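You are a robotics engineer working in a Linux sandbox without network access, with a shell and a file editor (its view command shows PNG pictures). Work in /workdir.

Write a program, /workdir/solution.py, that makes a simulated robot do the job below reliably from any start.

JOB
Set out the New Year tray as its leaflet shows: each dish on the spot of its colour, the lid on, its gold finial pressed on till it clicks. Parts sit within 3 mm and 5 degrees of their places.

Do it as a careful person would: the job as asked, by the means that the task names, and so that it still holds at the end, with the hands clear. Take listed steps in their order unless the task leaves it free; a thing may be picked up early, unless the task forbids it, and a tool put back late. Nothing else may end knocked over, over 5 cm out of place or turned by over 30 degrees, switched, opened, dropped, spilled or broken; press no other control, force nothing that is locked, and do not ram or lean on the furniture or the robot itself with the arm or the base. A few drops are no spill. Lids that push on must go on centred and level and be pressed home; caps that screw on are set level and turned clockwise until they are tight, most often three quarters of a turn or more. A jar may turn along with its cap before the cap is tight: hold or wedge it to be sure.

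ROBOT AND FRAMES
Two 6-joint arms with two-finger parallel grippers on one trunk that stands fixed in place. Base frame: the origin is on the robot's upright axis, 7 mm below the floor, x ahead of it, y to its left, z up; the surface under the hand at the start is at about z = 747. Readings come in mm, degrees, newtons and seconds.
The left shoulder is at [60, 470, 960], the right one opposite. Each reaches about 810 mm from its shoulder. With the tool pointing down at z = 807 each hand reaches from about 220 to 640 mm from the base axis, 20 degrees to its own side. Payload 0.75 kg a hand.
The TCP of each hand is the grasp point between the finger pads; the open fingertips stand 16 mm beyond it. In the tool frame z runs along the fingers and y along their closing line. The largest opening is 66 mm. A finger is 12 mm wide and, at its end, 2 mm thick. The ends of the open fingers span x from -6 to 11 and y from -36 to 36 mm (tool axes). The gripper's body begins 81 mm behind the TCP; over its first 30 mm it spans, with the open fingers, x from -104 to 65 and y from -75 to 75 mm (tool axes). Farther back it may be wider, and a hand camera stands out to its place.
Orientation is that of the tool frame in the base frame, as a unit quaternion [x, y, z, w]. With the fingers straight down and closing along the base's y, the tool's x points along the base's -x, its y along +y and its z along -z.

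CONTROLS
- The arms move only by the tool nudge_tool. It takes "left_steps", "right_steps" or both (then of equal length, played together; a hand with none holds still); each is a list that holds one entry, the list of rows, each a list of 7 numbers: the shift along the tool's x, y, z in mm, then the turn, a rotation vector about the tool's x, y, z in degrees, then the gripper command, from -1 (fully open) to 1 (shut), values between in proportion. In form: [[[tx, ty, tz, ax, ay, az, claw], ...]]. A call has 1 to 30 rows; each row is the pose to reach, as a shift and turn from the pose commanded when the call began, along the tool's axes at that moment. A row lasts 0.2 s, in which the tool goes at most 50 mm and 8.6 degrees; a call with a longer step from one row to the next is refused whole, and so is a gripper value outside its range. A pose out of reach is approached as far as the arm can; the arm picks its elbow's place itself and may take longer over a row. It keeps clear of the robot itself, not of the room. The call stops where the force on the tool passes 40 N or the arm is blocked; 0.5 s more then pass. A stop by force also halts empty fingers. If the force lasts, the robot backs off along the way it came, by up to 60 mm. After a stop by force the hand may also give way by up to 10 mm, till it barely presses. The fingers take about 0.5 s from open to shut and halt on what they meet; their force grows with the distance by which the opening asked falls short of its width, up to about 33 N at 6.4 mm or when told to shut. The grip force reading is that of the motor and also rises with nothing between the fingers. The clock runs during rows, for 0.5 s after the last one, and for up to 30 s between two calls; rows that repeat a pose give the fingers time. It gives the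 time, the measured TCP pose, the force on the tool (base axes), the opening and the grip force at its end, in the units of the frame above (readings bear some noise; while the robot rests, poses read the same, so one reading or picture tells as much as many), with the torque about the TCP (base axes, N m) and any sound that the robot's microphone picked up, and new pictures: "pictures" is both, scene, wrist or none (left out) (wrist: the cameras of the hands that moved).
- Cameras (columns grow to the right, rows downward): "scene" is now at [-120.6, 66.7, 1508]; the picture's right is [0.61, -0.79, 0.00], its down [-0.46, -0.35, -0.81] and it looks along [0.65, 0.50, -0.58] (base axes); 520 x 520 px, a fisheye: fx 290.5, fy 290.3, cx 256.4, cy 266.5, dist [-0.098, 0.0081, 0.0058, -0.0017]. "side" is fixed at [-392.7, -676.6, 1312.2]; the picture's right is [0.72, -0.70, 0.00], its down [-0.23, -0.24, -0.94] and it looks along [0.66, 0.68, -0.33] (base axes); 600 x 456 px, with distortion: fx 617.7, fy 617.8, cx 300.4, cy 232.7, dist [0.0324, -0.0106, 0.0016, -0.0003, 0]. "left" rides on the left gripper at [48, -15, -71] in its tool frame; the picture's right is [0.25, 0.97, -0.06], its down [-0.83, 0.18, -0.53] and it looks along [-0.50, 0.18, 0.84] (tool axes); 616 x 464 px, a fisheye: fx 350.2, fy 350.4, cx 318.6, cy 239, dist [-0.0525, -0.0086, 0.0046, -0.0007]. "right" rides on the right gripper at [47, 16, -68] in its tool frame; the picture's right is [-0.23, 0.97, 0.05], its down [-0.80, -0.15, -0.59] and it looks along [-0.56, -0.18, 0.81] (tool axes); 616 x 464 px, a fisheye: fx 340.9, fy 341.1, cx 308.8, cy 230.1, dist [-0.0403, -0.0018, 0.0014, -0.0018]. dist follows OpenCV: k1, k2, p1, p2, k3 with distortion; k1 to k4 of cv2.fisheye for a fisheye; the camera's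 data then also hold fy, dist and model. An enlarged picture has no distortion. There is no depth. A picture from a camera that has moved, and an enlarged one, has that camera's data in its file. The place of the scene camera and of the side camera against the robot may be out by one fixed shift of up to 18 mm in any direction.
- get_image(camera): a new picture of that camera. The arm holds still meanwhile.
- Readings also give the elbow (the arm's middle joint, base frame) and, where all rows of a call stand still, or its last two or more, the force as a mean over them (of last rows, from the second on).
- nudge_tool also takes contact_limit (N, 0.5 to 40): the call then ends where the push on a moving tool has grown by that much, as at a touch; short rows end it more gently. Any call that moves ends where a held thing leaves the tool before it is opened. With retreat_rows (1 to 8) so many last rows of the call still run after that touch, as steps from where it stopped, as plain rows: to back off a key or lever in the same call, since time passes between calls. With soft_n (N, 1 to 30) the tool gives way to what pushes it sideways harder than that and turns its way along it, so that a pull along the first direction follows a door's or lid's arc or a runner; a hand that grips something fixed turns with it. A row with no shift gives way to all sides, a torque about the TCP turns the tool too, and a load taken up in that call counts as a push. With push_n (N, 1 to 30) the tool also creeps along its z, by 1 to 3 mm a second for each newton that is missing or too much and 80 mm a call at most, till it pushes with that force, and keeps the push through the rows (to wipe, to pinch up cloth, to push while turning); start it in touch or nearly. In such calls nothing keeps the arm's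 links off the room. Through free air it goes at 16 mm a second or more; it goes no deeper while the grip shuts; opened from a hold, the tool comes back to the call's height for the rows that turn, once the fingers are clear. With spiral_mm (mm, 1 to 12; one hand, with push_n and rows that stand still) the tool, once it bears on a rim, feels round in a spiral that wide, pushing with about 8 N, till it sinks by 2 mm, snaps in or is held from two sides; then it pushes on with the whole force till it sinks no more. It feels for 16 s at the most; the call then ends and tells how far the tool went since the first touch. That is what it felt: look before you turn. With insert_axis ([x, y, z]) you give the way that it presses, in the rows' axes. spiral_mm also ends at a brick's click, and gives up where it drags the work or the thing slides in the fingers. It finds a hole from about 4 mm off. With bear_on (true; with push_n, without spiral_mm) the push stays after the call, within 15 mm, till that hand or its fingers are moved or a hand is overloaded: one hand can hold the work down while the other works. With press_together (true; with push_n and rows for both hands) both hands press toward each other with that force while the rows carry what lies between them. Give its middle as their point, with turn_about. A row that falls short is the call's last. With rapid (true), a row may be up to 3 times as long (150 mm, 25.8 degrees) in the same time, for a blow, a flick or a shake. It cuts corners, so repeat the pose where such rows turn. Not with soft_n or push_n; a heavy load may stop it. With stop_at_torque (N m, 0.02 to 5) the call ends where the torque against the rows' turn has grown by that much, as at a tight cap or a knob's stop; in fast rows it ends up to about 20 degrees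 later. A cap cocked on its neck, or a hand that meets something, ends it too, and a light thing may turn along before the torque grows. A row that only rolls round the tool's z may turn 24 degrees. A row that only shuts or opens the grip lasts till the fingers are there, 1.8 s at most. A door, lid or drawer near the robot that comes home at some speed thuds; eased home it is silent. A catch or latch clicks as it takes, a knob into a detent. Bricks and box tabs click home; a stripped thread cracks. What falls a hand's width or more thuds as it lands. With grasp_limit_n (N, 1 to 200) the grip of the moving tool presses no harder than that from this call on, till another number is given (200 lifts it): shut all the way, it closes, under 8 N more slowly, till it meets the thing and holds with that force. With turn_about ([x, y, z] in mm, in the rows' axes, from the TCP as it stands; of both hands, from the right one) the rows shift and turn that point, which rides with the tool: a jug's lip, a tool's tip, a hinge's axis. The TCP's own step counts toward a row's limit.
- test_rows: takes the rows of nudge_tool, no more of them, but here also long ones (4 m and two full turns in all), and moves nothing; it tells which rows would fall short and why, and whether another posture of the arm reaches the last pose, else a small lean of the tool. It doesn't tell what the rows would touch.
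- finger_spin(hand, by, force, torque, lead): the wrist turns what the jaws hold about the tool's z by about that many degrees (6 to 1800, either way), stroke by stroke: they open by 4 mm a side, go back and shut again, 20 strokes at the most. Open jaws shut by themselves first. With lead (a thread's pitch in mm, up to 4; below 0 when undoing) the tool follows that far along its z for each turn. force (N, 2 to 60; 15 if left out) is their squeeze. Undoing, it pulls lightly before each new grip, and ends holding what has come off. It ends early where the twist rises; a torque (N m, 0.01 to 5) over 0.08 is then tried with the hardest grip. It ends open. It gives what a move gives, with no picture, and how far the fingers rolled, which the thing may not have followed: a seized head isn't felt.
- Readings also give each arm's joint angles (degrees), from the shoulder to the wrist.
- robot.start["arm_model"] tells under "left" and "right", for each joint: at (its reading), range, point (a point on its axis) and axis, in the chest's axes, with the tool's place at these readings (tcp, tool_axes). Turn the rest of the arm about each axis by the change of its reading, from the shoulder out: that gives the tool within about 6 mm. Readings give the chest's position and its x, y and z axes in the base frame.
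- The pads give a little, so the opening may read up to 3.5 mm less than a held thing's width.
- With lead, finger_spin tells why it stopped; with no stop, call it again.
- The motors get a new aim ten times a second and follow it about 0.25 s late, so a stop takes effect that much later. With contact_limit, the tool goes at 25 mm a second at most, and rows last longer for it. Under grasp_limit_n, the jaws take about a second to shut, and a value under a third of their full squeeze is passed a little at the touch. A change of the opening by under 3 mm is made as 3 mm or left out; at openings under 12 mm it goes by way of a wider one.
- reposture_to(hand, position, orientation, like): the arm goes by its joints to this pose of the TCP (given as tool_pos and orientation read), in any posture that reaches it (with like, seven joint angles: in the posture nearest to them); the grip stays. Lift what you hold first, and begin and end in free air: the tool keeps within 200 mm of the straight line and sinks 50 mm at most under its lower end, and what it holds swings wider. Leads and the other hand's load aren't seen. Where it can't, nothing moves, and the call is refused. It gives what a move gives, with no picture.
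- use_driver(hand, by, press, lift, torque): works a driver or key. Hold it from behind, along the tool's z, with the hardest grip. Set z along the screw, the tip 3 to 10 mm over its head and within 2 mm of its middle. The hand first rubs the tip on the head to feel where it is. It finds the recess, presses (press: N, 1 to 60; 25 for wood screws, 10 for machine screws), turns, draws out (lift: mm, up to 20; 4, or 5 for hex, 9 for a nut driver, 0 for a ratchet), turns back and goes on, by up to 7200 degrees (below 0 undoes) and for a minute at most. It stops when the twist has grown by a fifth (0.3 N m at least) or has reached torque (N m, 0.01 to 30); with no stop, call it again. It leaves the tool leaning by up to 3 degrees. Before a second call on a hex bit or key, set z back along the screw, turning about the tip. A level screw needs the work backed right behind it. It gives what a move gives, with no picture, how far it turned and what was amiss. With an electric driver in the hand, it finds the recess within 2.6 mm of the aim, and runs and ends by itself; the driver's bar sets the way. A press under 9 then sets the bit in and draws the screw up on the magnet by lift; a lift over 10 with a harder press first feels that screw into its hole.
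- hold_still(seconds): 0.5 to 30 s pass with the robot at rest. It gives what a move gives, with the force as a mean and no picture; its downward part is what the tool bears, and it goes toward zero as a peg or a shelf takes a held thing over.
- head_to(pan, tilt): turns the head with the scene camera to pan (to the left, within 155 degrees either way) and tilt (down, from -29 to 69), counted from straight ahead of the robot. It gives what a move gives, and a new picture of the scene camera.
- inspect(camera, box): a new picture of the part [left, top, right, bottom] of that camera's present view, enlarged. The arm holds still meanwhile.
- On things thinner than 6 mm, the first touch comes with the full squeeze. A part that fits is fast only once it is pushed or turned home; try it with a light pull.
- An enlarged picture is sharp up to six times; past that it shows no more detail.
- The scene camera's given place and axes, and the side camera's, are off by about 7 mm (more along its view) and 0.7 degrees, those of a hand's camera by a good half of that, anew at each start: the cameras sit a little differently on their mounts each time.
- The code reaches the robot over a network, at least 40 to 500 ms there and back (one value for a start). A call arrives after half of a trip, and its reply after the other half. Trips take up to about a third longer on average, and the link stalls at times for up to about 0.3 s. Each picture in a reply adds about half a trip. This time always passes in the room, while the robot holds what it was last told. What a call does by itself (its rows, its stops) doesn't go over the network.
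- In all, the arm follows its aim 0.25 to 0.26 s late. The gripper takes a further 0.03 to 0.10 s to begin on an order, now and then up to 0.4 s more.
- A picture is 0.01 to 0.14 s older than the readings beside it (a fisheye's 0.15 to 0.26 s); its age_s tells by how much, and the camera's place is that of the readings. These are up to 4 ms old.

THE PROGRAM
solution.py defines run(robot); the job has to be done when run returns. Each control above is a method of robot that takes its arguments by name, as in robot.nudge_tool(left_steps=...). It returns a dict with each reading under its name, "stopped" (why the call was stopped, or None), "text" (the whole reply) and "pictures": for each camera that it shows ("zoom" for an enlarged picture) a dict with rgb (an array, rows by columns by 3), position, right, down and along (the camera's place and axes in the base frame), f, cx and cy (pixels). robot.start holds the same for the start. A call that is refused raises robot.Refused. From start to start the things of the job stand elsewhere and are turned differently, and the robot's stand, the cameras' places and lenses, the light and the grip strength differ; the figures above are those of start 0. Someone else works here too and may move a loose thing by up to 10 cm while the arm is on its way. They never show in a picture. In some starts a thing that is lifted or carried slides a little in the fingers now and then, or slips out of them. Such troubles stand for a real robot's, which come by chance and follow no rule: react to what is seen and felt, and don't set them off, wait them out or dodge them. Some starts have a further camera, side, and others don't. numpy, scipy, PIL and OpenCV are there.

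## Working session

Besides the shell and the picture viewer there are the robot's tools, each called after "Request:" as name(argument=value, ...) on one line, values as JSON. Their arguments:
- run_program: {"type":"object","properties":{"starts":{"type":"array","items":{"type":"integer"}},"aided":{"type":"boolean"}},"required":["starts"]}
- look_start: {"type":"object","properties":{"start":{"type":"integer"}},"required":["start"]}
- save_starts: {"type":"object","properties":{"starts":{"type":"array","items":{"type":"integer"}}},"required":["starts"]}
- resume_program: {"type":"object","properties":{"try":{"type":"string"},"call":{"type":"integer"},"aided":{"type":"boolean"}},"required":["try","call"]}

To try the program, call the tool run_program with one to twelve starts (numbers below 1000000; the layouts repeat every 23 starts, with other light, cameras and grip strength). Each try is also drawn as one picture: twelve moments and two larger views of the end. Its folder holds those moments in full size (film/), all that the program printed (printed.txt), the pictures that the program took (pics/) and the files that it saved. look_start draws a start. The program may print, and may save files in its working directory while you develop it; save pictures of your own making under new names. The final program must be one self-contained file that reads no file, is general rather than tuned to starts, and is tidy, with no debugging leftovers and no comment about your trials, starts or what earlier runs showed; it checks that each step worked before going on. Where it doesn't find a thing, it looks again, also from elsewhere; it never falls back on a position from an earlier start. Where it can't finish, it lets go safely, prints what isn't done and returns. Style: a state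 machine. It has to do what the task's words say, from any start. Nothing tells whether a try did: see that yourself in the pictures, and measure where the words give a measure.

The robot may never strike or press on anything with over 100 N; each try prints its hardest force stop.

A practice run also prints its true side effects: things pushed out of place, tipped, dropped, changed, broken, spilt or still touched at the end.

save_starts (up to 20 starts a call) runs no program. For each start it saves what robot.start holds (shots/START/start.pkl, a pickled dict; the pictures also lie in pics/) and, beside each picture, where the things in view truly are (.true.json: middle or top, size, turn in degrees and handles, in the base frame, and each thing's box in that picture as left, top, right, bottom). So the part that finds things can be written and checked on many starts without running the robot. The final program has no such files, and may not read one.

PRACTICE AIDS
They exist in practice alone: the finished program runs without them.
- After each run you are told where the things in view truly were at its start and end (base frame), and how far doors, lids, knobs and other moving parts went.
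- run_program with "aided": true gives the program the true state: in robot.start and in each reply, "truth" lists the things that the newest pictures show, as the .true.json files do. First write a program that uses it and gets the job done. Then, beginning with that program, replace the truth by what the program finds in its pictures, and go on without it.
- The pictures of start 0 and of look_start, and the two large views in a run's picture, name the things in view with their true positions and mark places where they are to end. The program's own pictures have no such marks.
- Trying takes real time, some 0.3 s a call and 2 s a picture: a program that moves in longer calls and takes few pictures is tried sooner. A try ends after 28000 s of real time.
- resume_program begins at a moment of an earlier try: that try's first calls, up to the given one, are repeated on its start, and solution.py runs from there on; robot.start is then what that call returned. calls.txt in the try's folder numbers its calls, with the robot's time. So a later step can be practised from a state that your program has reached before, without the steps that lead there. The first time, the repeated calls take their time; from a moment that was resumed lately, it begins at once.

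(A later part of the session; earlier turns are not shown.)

Request:
run_program(starts=[0,8,10,17,19,5], aided=true)

```text
start 0: the program crashed; ended at 90 s after 48 calls; force stops 0; side effects: festive cup is still touched; picture: runs/015_start0/film.png
truly, at the start (base frame, mm): new year tray middle [467.0, 334.0, 771.0], turned -75.0 degrees; candy cup middle [489.0, 45.0, 777.0], turned -113.0 degrees; peanut roll dish middle [563.0, 41.0, 777.0], turned 85.0 degrees; roast peanut dish middle [383.0, -66.0, 777.0], turned 148.0 degrees; sesame ball dish middle [634.0, -42.0, 777.0], turned 157.0 degrees; green pea dish middle [487.0, -76.0, 777.0], turned -132.0 degrees; peanut roll dish middle [570.0, 170.0, 777.0], turned -151.0 degrees; roast peanut dish middle [369.0, 130.0, 777.0], turned 4.0 degrees; sesame ball dish middle [472.0, 141.0, 777.0], turned -40.0 degrees; green pea dish middle [386.0, 27.0, 777.0], turned -107.0 degrees; window lid middle [409.0, 628.0, 789.0], turned 156.0 degrees; lid finial middle [299.0, 355.0, 774.0], turned 112.0 degrees; new year tray board middle [451.0, 288.0, 753.0], turned -84.0 degrees; new year tray leaflet middle [741.0, 406.0, 880.0], turned -81.0 degrees
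truly, at the end (base frame, mm): new year tray middle [467.0, 334.0, 771.0], turned -75.0 degrees; candy cup middle [467.0, 335.0, 786.0], turned -146.0 degrees; peanut roll dish middle [563.0, 41.0, 777.0], turned 85.0 degrees; roast peanut dish middle [383.0, -66.0, 777.0], turned 148.0 degrees; sesame ball dish middle [634.0, -42.0, 777.0], turned 157.0 degrees; green pea dish middle [487.0, -76.0, 777.0], turned -132.0 degrees; peanut roll dish middle [570.0, 170.0, 777.0], turned -151.0 degrees; roast peanut dish middle [369.0, 130.0, 777.0], turned 4.0 degrees; sesame ball dish middle [472.0, 141.0, 777.0], turned -40.0 degrees; green pea dish middle [386.0, 27.0, 777.0], turned -107.0 degrees; window lid middle [409.0, 628.0, 789.0], turned 156.0 degrees; lid finial middle [299.0, 355.0, 774.0], turned 112.0 degrees; new year tray board middle [451.0, 288.0, 753.0], turned -84.0 degrees; new year tray leaflet middle [741.0, 406.0, 880.0], turned -81.0 degrees
9.0 752.4] to [466.3 330.0 760.8] placing True lean 13 site [-29.0 -1.1 26.6]
  #23 approach
     #25 sight cup ok m0.82 n125 sur [0.3 2.3 -2.8 0.2 0.0 0.0] moved [0.2 0.9 -0.0 -0.0 0.0 0.0]
  #25 grasp
     #26 settle 1 calls left 1.0 [-0.7 -0.7 -0.1 0.0 0.1 -0.2]
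     #27 sight cup ok m0.89 n129 sur [-0.5 0.6 -0.2 0.2 -0.1 0.0] moved [-0.3 0.2 -0.0 -0.0 -0.0 -0.0]
  #29 lift
     #31 held m0.90 n95 change [-0.7 0.4 -0.4 0.8 -0.6 -0.5] gap 2.6
  #31 carry
     #34 held m0.82 n95 change [-0.0 0.1 0.0 0.0 -0.2 -0.0] gap 2.6
     #34 sight tray ok m0.83 n275 sur [-0.2 0.1 0.5 -0.2 0.1 0.2] moved [-0.0 0.0 0.0 -0.0 0.0 0.1]
     #34 OFF [0.2 -1.0 38.5 0.3 -0.5 -0.2]
  #34 lower
     #36 settle 2 calls left 0.7 [0.5 -0.1 0.8 0.0 -0.3 0.0]
     #37 held m0.90 n95 change [0.0 -0.0 -0.0 -0.0 0.1 -0.0] gap 2.6
     #37 sight tray ok m0.86 n260 sur [-0.2 -0.0 0.3 -0.2 -0.1 0.0] moved [-0.0 0.0 0.0 -0.0 -0.0 0.0]
     #37 OFF [1.0 -0.1 11.7 0.0 -0.3 0.0]
     #42 settle 5 calls left 1.9 [-1.4 -1.3 -0.5 -0.0 -0.2 -0.1]
     #43 held m0.92 n95 change [0.0 0.0 0.0 0.0 -0.0 -0.0] gap 2.6
     #43 sight tray ok m0.85 n246 sur [0.0 0.3 0.1 -0.2 -0.2 0.0] moved [0.0 0.1 0.0 -0.0 -0.0 -0.0]
     #43 OFF [-1.1 -1.3 10.3 0.0 -0.1 -0.1]
     #45 settle 2 calls left 0.8 [-0.0 -1.0 -0.9 0.3 0.1 0.1]
     #46 held m0.90 n95 change [0.0 -0.0 0.0 -0.0 0.0 -0.0] gap 2.6
     #46 sight tray ok m0.85 n252 sur [-0.2 -0.5 0.0 -0.1 -0.0 -0.0] moved [-0.1 -0.2 0.0 -0.0 -0.0 -0.0]
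     #46 OFF [0.2 -0.6 9.8 0.4 0.1 0.1]
     #48 held m0.87 n95 change [0.0 -0.0 -0.1 0.1 0.1 0.0] gap 2.6
     #48 sight tray ok m0.84 n253 sur [0.2 0.3 -0.1 -0.1 -0.1 -0.0] moved [0.1 0.1 -0.0 -0.0 -0.0 -0.0]
     #48 OFF [0.6 1.6 -0.7 -0.1 0.0 0.2]
Traceback (most recent call last):
  File "solution.py", line 1835, in run
    REC = _Rec(robot); _run(REC)
                       ~~~~^^^^^
  File "solution.py", line 1807, in run
    Job(robot).run()
    ~~~~~~~~~~~~~~^^
  File "solution.py", line 1462, in run
    state = state()
  File "solution.py", line 1841, in call
    r = fn(self, *a, **k)
  File "solution.py", line 1626, in lower
    for _ in range(HANDLING[kind].pushes if self.placing else 0):
                   ^^^^^^^^^^^^^^^^^^^^^
AttributeError: 'Handling' object has no attribute 'pushes'

start 8: the program crashed; ended at 126 s after 74 calls; force stops 0; side effects: festive cup is still touched; picture: runs/015_start8/film.png
truly, at the start (base frame, mm): new year tray middle [525.0, 200.0, 755.0], turned -78.0 degrees; candy cup middle [502.0, -85.0, 761.0], turned 65.0 degrees; peanut roll dish middle [617.0, -108.0, 761.0], turned -154.0 degrees; roast peanut dish middle [488.0, 15.0, 761.0], turned -133.0 degrees; sesame ball dish middle [424.0, -181.0, 761.0], turned -109.0 degrees; green pea dish middle [515.0, -173.0, 761.0], turned -64.0 degrees; peanut roll dish middle [409.0, -67.0, 761.0], turned -134.0 degrees; roast peanut dish middle [692.0, -195.0, 758.0], turned -153.0 degrees; sesame ball dish middle [617.0, 1.0, 761.0], turned -141.0 degrees; green pea dish middle [372.0, 169.0, 761.0], turned -133.0 degrees; window lid middle [556.0, 493.0, 773.0], turned 162.0 degrees; lid finial middle [387.0, 399.0, 759.0], turned -69.0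 degrees; new year tray board middle [523.0, 171.0, 738.0], turned -93.0 degrees
truly, at the end (base frame, mm): new year tray middle [525.0, 200.0, 755.0], turned -78.0 degrees; candy cup middle [524.0, 201.0, 771.0], turned 105.0 degrees; peanut roll dish middle [617.0, -108.0, 761.0], turned -154.0 degrees; roast peanut dish middle [488.0, 15.0, 761.0], turned -133.0 degrees; sesame ball dish middle [424.0, -181.0, 761.0], turned -109.0 degrees; green pea dish middle [515.0, -173.0, 761.0], turned -64.0 degrees; peanut roll dish middle [409.0, -67.0, 761.0], turned -134.0 degrees; roast peanut dish middle [692.0, -195.0, 758.0], turned -153.0 degrees; sesame ball dish middle [617.0, 1.0, 761.0], turned -141.0 degrees; green pea dish middle [372.0, 169.0, 761.0], turned -133.0 degrees; window lid middle [556.0, 493.0, 773.0], turned 162.0 degrees; lid finial middle [387.0, 399.0, 759.0], turned -69.0 degrees; new year tray board middle [523.0, 171.0, 738.0], turned -93.0 degrees; new year tray leaflet middle [841.0, 182.0, 865.0], turned -94.0 degrees
-0.1 -0.1 0.1 0.0 0.2 -0.1] gap 2.3
     #46 OFF [0.0 0.3 -0.1 -0.2 -0.3 0.2]
  #46 release
  => cup parked [0.1 0.2 0.0 0.0 0.0 -0.5] m0.80
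  #51 choose
  MOVE cup by left from [370.1 0.2 744.1] to [519.3 201.1 752.1] placing True lean 0 site [-26.6 7.1 24.0]
  #51 approach
     #54 sight cup ok m0.69 n193 sur [0.7 2.0 -1.2 0.0 0.4 0.0] moved [0.6 1.0 -0.0 -0.0 0.0 0.0]
  #54 grasp
     #55 settle 1 calls left 0.4 [-0.1 -0.1 -1.1 0.1 0.2 -0.0]
     #56 sight cup FAIL m0.21 n176 sur [-0.7 3.1 1.2 -0.1 -0.1 0.0] moved [0.0 0.0 0.0 0.0 0.0 0.0]
     #56 sight cup FAIL m0.31 n88 sur [-3.7 -45.7 -7.7 0.6 1.4 -0.0] moved [0.0 0.0 0.0 0.0 0.0 0.0]
     #56 sight cup ok m0.79 n105 sur [29.7 52.0 0.6 0.1 -0.4 0.0] moved [29.6 51.9 0.3 0.0 -0.2 -0.0]
     #58 settle 2 calls left 1.1 [-0.5 -0.9 1.3 -0.3 -0.3 0.1]
     #59 sight cup ok m0.69 n173 sur [-0.2 -0.1 -0.5 0.3 0.1 0.0] moved [-0.1 -0.2 -0.2 0.0 0.0 0.0]
  #61 lift
     #63 held m0.76 n115 change [-0.9 0.2 -0.2 0.0 -0.2 1.0] gap 2.7
  #63 carry
     #66 held m0.84 n115 change [-0.0 0.1 0.2 -0.2 0.3 -0.0] gap 2.7
     #66 sight tray ok m0.80 n274 sur [-0.2 0.7 0.3 0.3 0.2 -0.0] moved [-0.0 0.1 0.0 0.0 0.0 -0.0]
     #66 OFF [-0.2 1.9 36.1 0.9 -0.5 -0.1]
  #66 lower
     #71 settle 5 calls left 1.5 [0.3 -0.5 3.5 -0.1 -0.3 0.1]
     #72 held m0.85 n115 change [-0.0 0.1 0.3 -0.2 0.1 -0.0] gap 2.7
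     #72 sight tray ok m0.84 n259 sur [-0.0 0.5 -0.3 0.1 0.0 0.1] moved [-0.0 0.2 -0.0 -0.0 0.0 0.0]
     #72 OFF [0.7 -0.7 13.8 0.1 -0.8 0.1]
     #74 held m0.82 n116 change [-0.0 -0.0 -0.0 0.1 -0.1 0.0] gap 2.7
     #74 sight tray ok m0.81 n246 sur [-0.3 -0.3 0.3 0.1 -0.1 -0.1] moved [-0.1 -0.1 0.0 0.0 -0.0 -0.0]
     #74 OFF [0.7 -0.0 -0.1 -0.1 -0.0 -0.1]
Traceback (most recent call last):
  File "solution.py", line 1835, in run
    REC = _Rec(robot); _run(REC)
                       ~~~~^^^^^
  File "solution.py", line 1807, in run
    Job(robot).run()
    ~~~~~~~~~~~~~~^^
  File "solution.py", line 1462, in run
    state = state()
  File "solution.py", line 1841, in call
    r = fn(self, *a, **k)
  File "solution.py", line 1626, in lower
    for _ in range(HANDLING[kind].pushes if self.placing else 0):
                   ^^^^^^^^^^^^^^^^^^^^^
AttributeError: 'Handling' object has no attribute 'pushes'

start 10: the program crashed; ended at 170 s after 81 calls; force stops 0; side effects: festive cup is still touched; picture: runs/015_start10/film.png
truly, at the start (base frame, mm): new year tray middle [562.0, 196.0, 767.0], turned -83.0 degrees; candy cup middle [571.0, -67.0, 773.0], turned 151.0 degrees; peanut roll dish middle [375.0, 157.0, 773.0], turned -161.0 degrees; roast peanut dish middle [508.0, -149.0, 773.0], turned 109.0 degrees; sesame ball dish middle [409.0, 20.0, 773.0], turned 115.0 degrees; green pea dish middle [413.0, -93.0, 773.0], turned -68.0 degrees; peanut roll dish middle [377.0, -167.0, 773.0], turned -47.0 degrees; roast peanut dish middle [677.0, -199.0, 773.0], turned -114.0 degrees; sesame ball dish middle [621.0, 13.0, 773.0], turned -24.0 degrees; green pea dish middle [526.0, 12.0, 773.0], turned 173.0 degrees; window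 lid middle [580.0, 450.0, 785.0], turned 25.0 degrees; lid finial middle [427.0, 409.0, 771.0], turned -163.0 degrees; new year tray board middle [531.0, 175.0, 750.0], turned -92.0 degrees
truly, at the end (base frame, mm): new year tray middle [562.0, 196.0, 767.0], turned -83.0 degrees; candy cup middle [563.0, 197.0, 783.0], turned 166.0 degrees; peanut roll dish middle [375.0, 157.0, 773.0], turned -161.0 degrees; roast peanut dish middle [508.0, -149.0, 773.0], turned 109.0 degrees; sesame ball dish middle [409.0, 20.0, 773.0], turned 115.0 degrees; green pea dish middle [413.0, -93.0, 773.0], turned -68.0 degrees; peanut roll dish middle [377.0, -167.0, 773.0], turned -47.0 degrees; roast peanut dish middle [677.0, -199.0, 773.0], turned -114.0 degrees; sesame ball dish middle [621.0, 13.0, 773.0], turned -24.0 degrees; green pea dish middle [526.0, 12.0, 773.0], turned 173.0 degrees; window lid middle [580.0, 450.0, 785.0], turned 25.0 degrees; lid finial middle [427.0, 409.0, 771.0], turned -163.0 degrees; new year tray board middle [531.0, 175.0, 750.0], turned -92.0 degrees; new year tray leaflet middle [840.0, 219.0, 876.0], turned -92.0 degrees
 m0.84 n167 sur [-0.1 0.4 1.1 -0.2 0.2 -0.0] moved [0.1 0.4 0.0 -0.0 0.0 0.0]
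  #54 lift
     #56 held m0.78 n137 change [-0.5 0.4 -0.0 0.3 0.3 -0.7] gap 2.6
  #56 carry
     #59 held m0.80 n137 change [0.1 0.1 -0.2 0.3 0.1 0.1] gap 2.6
     #59 sight tray ok m0.86 n260 sur [-0.0 -0.6 0.5 -0.4 -0.1 0.1] moved [-0.0 -0.1 0.0 -0.0 -0.0 0.0]
     #59 OFF [-0.0 1.6 37.2 0.2 -0.1 -0.4]
  #59 lower
     #64 settle 5 calls left 1.5 [-0.5 1.4 -0.0 -0.1 0.2 -0.0]
     #65 held m0.80 n137 change [0.1 0.1 -0.1 0.0 0.1 0.0] gap 2.6
     #65 sight tray ok m0.85 n252 sur [-0.3 -0.0 0.3 -0.3 -0.1 -0.1] moved [-0.1 0.0 0.0 -0.0 -0.0 -0.0]
     #65 OFF [-0.7 1.4 10.4 -0.1 0.2 -0.1]
     #66 settle 1 calls left 0.8 [-0.6 -0.2 -1.6 -0.0 0.2 -0.2]
     #67 held m0.82 n136 change [0.4 0.2 -0.4 0.0 1.2 0.1] gap 2.6
     #67 sight tray ok m0.86 n251 sur [-0.1 -0.3 -0.1 -0.3 -0.1 -0.1] moved [-0.0 -0.1 -0.0 -0.0 -0.0 -0.0]
     #67 OFF [-1.2 -1.0 9.8 -1.3 0.2 -0.2]
     #72 settle 5 calls left 3.0 [1.3 2.8 0.3 -0.3 0.0 0.2]
     #73 held m0.78 n136 change [-0.4 -0.1 -0.1 -0.5 -1.5 -0.3] gap 2.6
     #73 sight tray ok m0.86 n254 sur [0.2 0.4 -0.0 -0.2 -0.1 0.0] moved [0.1 0.1 -0.0 -0.0 -0.0 0.0]
     #73 OFF [1.3 3.8 11.3 1.3 0.0 0.5]
     #78 settle 5 calls left 2.8 [0.0 -2.6 0.3 -0.2 -0.5 -0.1]
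     #79 held m0.83 n136 change [0.3 0.1 0.0 0.4 1.0 0.1] gap 2.6
     #79 sight tray ok m0.88 n239 sur [-0.0 -0.0 0.0 -0.2 -0.0 -0.0] moved [-0.0 0.0 0.0 -0.0 0.0 -0.0]
     #79 OFF [0.4 -3.4 11.5 -1.2 -0.8 -0.3]
     #81 held m0.78 n135 change [-0.2 -0.0 -0.1 -0.3 -1.0 -0.2] gap 2.6
     #81 sight tray ok m0.85 n247 sur [-0.1 -0.3 0.0 -0.1 -0.1 -0.0] moved [-0.0 -0.1 0.0 -0.0 -0.0 -0.0]
     #81 OFF [0.4 1.5 0.7 1.0 0.2 0.0]
Traceback (most recent call last):
  File "solution.py", line 1835, in run
    REC = _Rec(robot); _run(REC)
                       ~~~~^^^^^
  File "solution.py", line 1807, in run
    Job(robot).run()
    ~~~~~~~~~~~~~~^^
  File "solution.py", line 1462, in run
    state = state()
  File "solution.py", line 1841, in call
    r = fn(self, *a, **k)
  File "solution.py", line 1626, in lower
    for _ in range(HANDLING[kind].pushes if self.placing else 0):
                   ^^^^^^^^^^^^^^^^^^^^^
AttributeError: 'Handling' object has no attribute 'pushes'

start 17: the program crashed; ended at 83 s after 46 calls; force stops 0; side effects: festive cup is still touched; picture: runs/015_start17/film.png
truly, at the start (base frame, mm): new year tray middle [497.0, 234.0, 770.0], turned -93.0 degrees; candy cup middle [463.0, -6.0, 776.0], turned 64.0 degrees; peanut roll dish middle [587.0, -100.0, 776.0], turned 134.0 degrees; roast peanut dish middle [372.0, 59.0, 776.0], turned 72.0 degrees; sesame ball dish middle [341.0, -27.0, 776.0], turned 8.0 degrees; green pea dish middle [589.0, 86.0, 776.0], turned 158.0 degrees; peanut roll dish middle [331.0, -157.0, 774.0], turned -100.0 degrees; roast peanut dish middle [458.0, 87.0, 776.0], turned -41.0 degrees; sesame ball dish middle [562.0, -2.0, 776.0], turned -6.0 degrees; green pea dish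 middle [461.0, -107.0, 776.0], turned -103.0 degrees; window lid middle [470.0, 530.0, 788.0], turned 44.0 degrees; lid finial middle [314.0, 216.0, 774.0], turned 141.0 degrees; new year tray board middle [473.0, 233.0, 753.0], turned -89.0 degrees
truly, at the end (base frame, mm): new year tray middle [497.0, 234.0, 770.0], turned -93.0 degrees; candy cup middle [496.0, 234.0, 788.0], turned 118.0 degrees; peanut roll dish middle [587.0, -100.0, 776.0], turned 134.0 degrees; roast peanut dish middle [372.0, 59.0, 776.0], turned 72.0 degrees; sesame ball dish middle [341.0, -27.0, 776.0], turned 8.0 degrees; green pea dish middle [589.0, 86.0, 776.0], turned 158.0 degrees; peanut roll dish middle [331.0, -157.0, 774.0], turned -100.0 degrees; roast peanut dish middle [458.0, 87.0, 776.0], turned -41.0 degrees; sesame ball dish middle [562.0, -2.0, 776.0], turned -6.0 degrees; green pea dish middle [461.0, -107.0, 776.0], turned -103.0 degrees; window lid middle [470.0, 530.0, 788.0], turned 44.0 degrees; lid finial middle [314.0, 216.0, 774.0], turned 141.0 degrees; new year tray board middle [473.0, 233.0, 753.0], turned -89.0 degrees; new year tray leaflet middle [762.0, 153.0, 880.0], turned -87.0 degrees
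  #0 prepare
     discover: was missing all now {} 1.0144525659655064
  #23 choose
  MOVE cup by left from [468.4 -0.3 755.2] to [501.3 241.3 763.3] placing True lean 13 site [8.2 26.7 25.4]
  #23 approach
     #26 sight cup ok m0.79 n186 sur [1.1 0.6 -0.9 0.6 -0.4 -0.0] moved [0.4 0.0 -0.0 0.0 -0.0 0.0]
  #26 grasp
     #28 settle 2 calls left 0.9 [0.4 -0.7 -0.0 -0.3 0.0 0.1]
     #29 sight cup ok m0.77 n171 sur [-0.1 -0.1 0.1 0.4 -0.3 0.0] moved [-0.1 -0.2 0.0 0.0 -0.0 0.0]
  #31 lift
     #33 held m0.80 n119 change [0.0 0.1 0.0 -0.2 0.2 -0.2] gap 2.5
  #33 carry
     #36 held m0.86 n116 change [-0.2 -0.0 0.1 -0.6 0.2 -0.1] gap 2.5
     #36 sight tray ok m0.89 n358 sur [0.6 -0.4 0.8 0.1 0.2 0.1] moved [0.1 -0.1 0.0 0.0 0.0 0.0]
     #36 OFF [0.0 -0.8 37.3 -0.8 -0.6 -0.1]
  #36 lower
     #37 settle 1 calls left 0.6 [0.5 -0.1 0.3 0.1 -0.1 -0.0]
     #38 held m0.88 n116 change [-0.1 -0.0 0.1 -0.3 0.1 -0.1] gap 2.5
     #38 sight tray ok m0.85 n341 sur [-0.2 -0.1 0.2 0.1 0.1 0.0] moved [-0.1 -0.0 0.0 0.0 0.0 0.0]
     #38 OFF [0.7 -0.8 11.2 -0.4 -0.4 -0.0]
     #43 settle 5 calls left 0.8 [-0.3 0.5 -2.2 -0.1 -0.1 0.0]
     #44 held m0.88 n116 change [-0.0 -0.0 0.2 -0.4 0.3 -0.2] gap 2.5
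     #44 sight tray ok m0.85 n341 sur [0.3 -0.1 0.1 0.1 0.1 -0.0] moved [0.1 -0.0 0.0 0.0 0.0 -0.0]
     #44 OFF [-0.3 -0.2 9.1 -0.5 -0.4 0.2]
     #46 held m0.85 n116 change [-0.1 0.0 0.2 -0.4 0.0 -0.1] gap 2.5
     #46 sight tray ok m0.84 n338 sur [-0.2 0.3 -0.1 0.0 0.1 0.0] moved [-0.1 0.1 -0.0 0.0 0.0 0.0]
     #46 OFF [-0.3 -0.4 1.9 -0.5 -0.2 0.2]
Traceback (most recent call last):
  File "solution.py", line 1835, in run
    REC = _Rec(robot); _run(REC)
                       ~~~~^^^^^
  File "solution.py", line 1807, in run
    Job(robot).run()
    ~~~~~~~~~~~~~~^^
  File "solution.py", line 1462, in run
    state = state()
  File "solution.py", line 1841, in call
    r = fn(self, *a, **k)
  File "solution.py", line 1626, in lower
    for _ in range(HANDLING[kind].pushes if self.placing else 0):
                   ^^^^^^^^^^^^^^^^^^^^^
AttributeError: 'Handling' object has no attribute 'pushes'

start 19: the program crashed; ended at 138 s after 82 calls; force stops 0; side effects: festive cup is still touched; picture: runs/015_start19/film.png
truly, at the start (base frame, mm): new year tray middle [570.0, 164.0, 768.0], turned -98.0 degrees; candy cup middle [535.0, -112.0, 774.0], turned 50.0 degrees; peanut roll dish middle [633.0, -21.0, 774.0], turned -40.0 degrees; roast peanut dish middle [412.0, -26.0, 774.0], turned 180.0 degrees; sesame ball dish middle [602.0, -223.0, 774.0], turned -10.0 degrees; green pea dish middle [563.0, 5.0, 774.0], turned -119.0 degrees; peanut roll dish middle [507.0, -192.0, 774.0], turned 55.0 degrees; roast peanut dish middle [611.0, -123.0, 774.0], turned -81.0 degrees; sesame ball dish middle [404.0, -187.0, 774.0], turned -6.0 degrees; green pea dish middle [429.0, -108.0, 774.0], turned 127.0 degrees; window lid middle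 [574.0, 395.0, 785.0], turned -16.0 degrees; lid finial middle [419.0, 273.0, 771.0], turned -175.0 degrees; new year tray board middle [547.0, 132.0, 751.0], turned -95.0 degrees
truly, at the end (base frame, mm): new year tray middle [572.0, 164.0, 768.0], turned -98.0 degrees; candy cup middle [572.0, 163.0, 783.0], turned 82.0 degrees; peanut roll dish middle [633.0, -21.0, 774.0], turned -40.0 degrees; roast peanut dish middle [412.0, -26.0, 774.0], turned 180.0 degrees; sesame ball dish middle [602.0, -223.0, 774.0], turned -10.0 degrees; green pea dish middle [563.0, 5.0, 774.0], turned -119.0 degrees; peanut roll dish middle [507.0, -192.0, 774.0], turned 55.0 degrees; roast peanut dish middle [611.0, -123.0, 774.0], turned -81.0 degrees; sesame ball dish middle [404.0, -187.0, 774.0], turned -6.0 degrees; green pea dish middle [429.0, -108.0, 774.0], turned 127.0 degrees; window lid middle [574.0, 395.0, 785.0], turned -16.0 degrees; lid finial middle [419.0, 273.0, 771.0], turned -175.0 degrees; new year tray board middle [547.0, 132.0, 751.0], turned -95.0 degrees; new year tray leaflet middle [869.0, 133.0, 878.0], turned -98.0 degrees
 m0.78 n171 sur [-0.1 -0.1 0.7 -0.3 -0.2 0.0] moved [-0.0 -0.0 0.0 -0.0 -0.0 0.0]
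  #58 lift
     #60 held m0.77 n130 change [-0.7 0.5 0.1 0.2 0.2 -0.9] gap 2.4
  #60 carry
     #63 held m0.81 n131 change [0.1 0.0 0.0 0.4 0.3 0.0] gap 2.4
     #63 sight tray ok m0.85 n326 sur [-0.4 -0.5 -0.4 -0.4 0.1 0.0] moved [-0.1 -0.1 -0.0 -0.0 -0.0 0.0]
     #63 OFF [-1.7 -0.3 34.4 -0.4 0.1 -0.1]
  #63 lower
     #68 settle 5 calls left 1.0 [-0.2 -0.8 -0.9 -0.2 -0.1 -0.1]
     #69 held m0.81 n130 change [0.3 0.2 -0.3 0.1 1.1 0.2] gap 2.4
     #69 sight tray ok m0.90 n298 sur [-0.1 -0.4 0.0 -0.4 0.0 -0.1] moved [-0.0 -0.1 0.0 -0.0 0.0 -0.0]
     #69 OFF [-0.3 -1.8 10.0 -1.1 0.2 -0.3]
     #74 settle 5 calls left 1.6 [-0.5 -1.6 0.9 -0.1 -0.2 0.1]
     #75 held m0.86 n129 change [0.2 0.4 -1.0 -0.4 0.3 0.2] gap 2.4
     #75 sight tray ok m0.89 n300 sur [-0.1 0.3 -0.1 -0.3 0.0 0.0] moved [-0.0 0.1 0.0 -0.0 0.0 -0.0]
     #75 OFF [-0.7 -2.2 12.2 -0.0 0.1 -0.1]
     #76 settle 1 calls left 0.7 [-0.4 0.6 -1.5 0.1 -0.2 -0.0]
     #77 held m0.79 n129 change [-0.4 -0.2 0.2 -0.1 -1.3 -0.3] gap 2.4
     #77 sight tray ok m0.88 n296 sur [-0.5 0.0 -1.2 -0.2 0.1 -0.0] moved [-0.2 -0.0 -0.0 -0.0 0.0 -0.0]
     #77 OFF [0.5 1.3 8.8 1.3 -0.7 0.3]
     #79 settle 2 calls left 0.9 [0.1 -0.5 2.2 -0.0 -0.2 0.0]
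     #80 held m0.85 n128 change [0.7 0.3 -0.6 0.0 2.1 0.3] gap 2.4
     #80 sight tray ok m0.89 n299 sur [0.6 -0.3 0.8 -0.2 -0.1 0.0] moved [0.2 -0.1 0.0 -0.0 -0.0 0.0]
     #80 OFF [-1.3 -2.0 12.6 -1.9 0.7 -0.3]
     #82 held m0.86 n129 change [-0.6 -0.3 0.2 -0.2 -2.2 -0.5] gap 2.4
     #82 sight tray ok m0.87 n287 sur [1.7 -0.8 0.2 -0.2 0.0 -0.0] moved [0.5 -0.2 0.0 -0.0 -0.0 0.0]
     #82 OFF [1.1 0.9 0.8 1.8 -0.8 0.3]
Traceback (most recent call last):
  File "solution.py", line 1835, in run
    REC = _Rec(robot); _run(REC)
                       ~~~~^^^^^
  File "solution.py", line 1807, in run
    Job(robot).run()
    ~~~~~~~~~~~~~~^^
  File "solution.py", line 1462, in run
    state = state()
  File "solution.py", line 1841, in call
    r = fn(self, *a, **k)
  File "solution.py", line 1626, in lower
    for _ in range(HANDLING[kind].pushes if self.placing else 0):
                   ^^^^^^^^^^^^^^^^^^^^^
AttributeError: 'Handling' object has no attribute 'pushes'

start 5: the program crashed; ended at 72 s after 42 calls; force stops 0; side effects: festive cup is still touched; picture: runs/015_start5/film.png
truly, at the start (base frame, mm): new year tray middle [477.0, 299.0, 765.0], turned -10.0 degrees; candy cup middle [450.0, 29.0, 771.0], turned -54.0 degrees; peanut roll dish middle [353.0, 159.0, 771.0], turned 43.0 degrees; roast peanut dish middle [549.0, 55.0, 771.0], turned 92.0 degrees; sesame ball dish middle [361.0, 30.0, 771.0], turned 38.0 degrees; green pea dish middle [323.0, -76.0, 771.0], turned -150.0 degrees; peanut roll dish middle [483.0, -73.0, 771.0], turned -13.0 degrees; roast peanut dish middle [596.0, -63.0, 771.0], turned -18.0 degrees; sesame ball dish middle [565.0, 155.0, 771.0], turned 71.0 degrees; green pea dish middle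 [444.0, 119.0, 771.0], turned -19.0 degrees; window lid middle [527.0, 529.0, 782.0], turned -96.0 degrees; lid finial middle [345.0, 538.0, 768.0], turned -37.0 degrees; new year tray board middle [469.0, 291.0, 748.0], turned -94.0 degrees
truly, at the end (base frame, mm): new year tray middle [477.0, 299.0, 765.0], turned -10.0 degrees; candy cup middle [478.0, 298.0, 782.0], turned -62.0 degrees; peanut roll dish middle [353.0, 159.0, 771.0], turned 43.0 degrees; roast peanut dish middle [549.0, 55.0, 771.0], turned 92.0 degrees; sesame ball dish middle [361.0, 30.0, 771.0], turned 38.0 degrees; green pea dish middle [323.0, -76.0, 771.0], turned -150.0 degrees; peanut roll dish middle [483.0, -73.0, 771.0], turned -13.0 degrees; roast peanut dish middle [596.0, -63.0, 771.0], turned -18.0 degrees; sesame ball dish middle [565.0, 155.0, 771.0], turned 71.0 degrees; green pea dish middle [444.0, 119.0, 771.0], turned -19.0 degrees; window lid middle [527.0, 529.0, 782.0], turned -96.0 degrees; lid finial middle [345.0, 538.0, 768.0], turned -37.0 degrees; new year tray board middle [469.0, 291.0, 748.0], turned -94.0 degrees; new year tray leaflet middle [760.0, 259.0, 875.0], turned -94.0 degrees
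  #0 prepare
     discover: was missing all now {} 0.9908208422004853
  #23 choose
  MOVE cup by left from [459.0 26.5 751.4] to [484.8 297.6 759.4] placing True lean 13 site [-27.3 -1.0 24.7]
  #23 approach
     #25 sight cup ok m0.89 n169 sur [0.8 0.8 -3.4 0.6 -0.1 0.0] moved [0.4 -0.2 -0.0 0.0 -0.0 0.0]
     #25 sight blue dish ok m0.82 n185 sur [-0.7 -0.5 -0.1 -0.3 -0.1 -0.2] moved [-0.5 -0.2 -0.0 -0.0 -0.0 -0.2]
  #25 grasp
     #26 settle 1 calls left 0.5 [0.1 0.5 0.2 0.0 0.2 -0.1]
     #27 sight cup ok m0.91 n167 sur [0.2 0.4 0.0 0.6 -0.5 -0.0] moved [-0.0 0.0 -0.0 0.0 -0.0 0.0]
     #29 settle 1 calls left 0.6 [0.6 0.1 0.5 0.2 0.0 -0.1]
  #30 lift
     #32 held m0.88 n138 change [0.1 0.4 -0.7 0.4 0.2 -0.1] gap 2.7
  #32 carry
     #35 held m0.90 n137 change [0.1 0.1 -0.4 0.0 0.4 -0.0] gap 2.7
     #35 sight tray ok m0.87 n337 sur [0.4 -1.5 0.4 -0.2 0.2 0.1] moved [0.1 -0.2 0.0 -0.0 0.0 0.1]
     #35 OFF [1.9 1.7 38.1 -0.2 -0.3 -0.0]
  #35 lower
     #39 settle 4 calls left 0.5 [0.2 -0.4 -0.5 0.1 -0.1 -0.3]
     #40 held m0.88 n135 change [0.0 0.1 -0.1 -0.0 -0.1 -0.0] gap 2.7
     #40 sight tray ok m0.88 n316 sur [0.5 0.3 0.5 -0.2 0.1 0.0] moved [0.1 0.1 0.0 -0.0 0.0 0.0]
     #40 OFF [0.2 -0.5 9.9 0.3 -0.1 -0.3]
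     #42 held m0.90 n138 change [0.1 0.1 -0.2 0.1 0.2 0.0] gap 2.7
     #42 sight tray ok m0.87 n304 sur [-0.2 -0.6 0.1 -0.1 0.0 -0.1] moved [-0.1 -0.2 0.0 -0.0 0.0 -0.0]
     #42 OFF [0.8 -0.1 2.3 0.0 -0.4 0.2]
Traceback (most recent call last):
  File "solution.py", line 1835, in run
    REC = _Rec(robot); _run(REC)
                       ~~~~^^^^^
  File "solution.py", line 1807, in run
    Job(robot).run()
    ~~~~~~~~~~~~~~^^
  File "solution.py", line 1462, in run
    state = state()
  File "solution.py", line 1841, in call
    r = fn(self, *a, **k)
  File "solution.py", line 1626, in lower
    for _ in range(HANDLING[kind].pushes if self.placing else 0):
                   ^^^^^^^^^^^^^^^^^^^^^
AttributeError: 'Handling' object has no attribute 'pushes'
```

```bash
cd /workdir; cat > tools/ev.sh <<'E'
#!/bin/sh
for d in /workdir/runs/$1*; do echo "== $(basename $d) moves $(grep -c MOVE $d/printed.txt)"; grep -E "Setback|nudge_tool|reposture|Done|Not done|Cannot|Error|REFUSED" $d/printed.txt | grep -v -E "heard: snap|^Done" | cut -c1-${2:-130} | head -${3:-14}; done
E
chmod +x tools/ev.sh; tools/ev.sh 015
```

```text
== 015_start0 moves 1
AttributeError: 'Handling' object has no attribute 'pushes'
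== 015_start10 moves 2
AttributeError: 'Handling' object has no attribute 'pushes'
== 015_start17 moves 1
AttributeError: 'Handling' object has no attribute 'pushes'
== 015_start19 moves 2
AttributeError: 'Handling' object has no attribute 'pushes'
== 015_start5 moves 1
AttributeError: 'Handling' object has no attribute 'pushes'
== 015_start8 moves 2
AttributeError: 'Handling' object has no attribute 'pushes'
```

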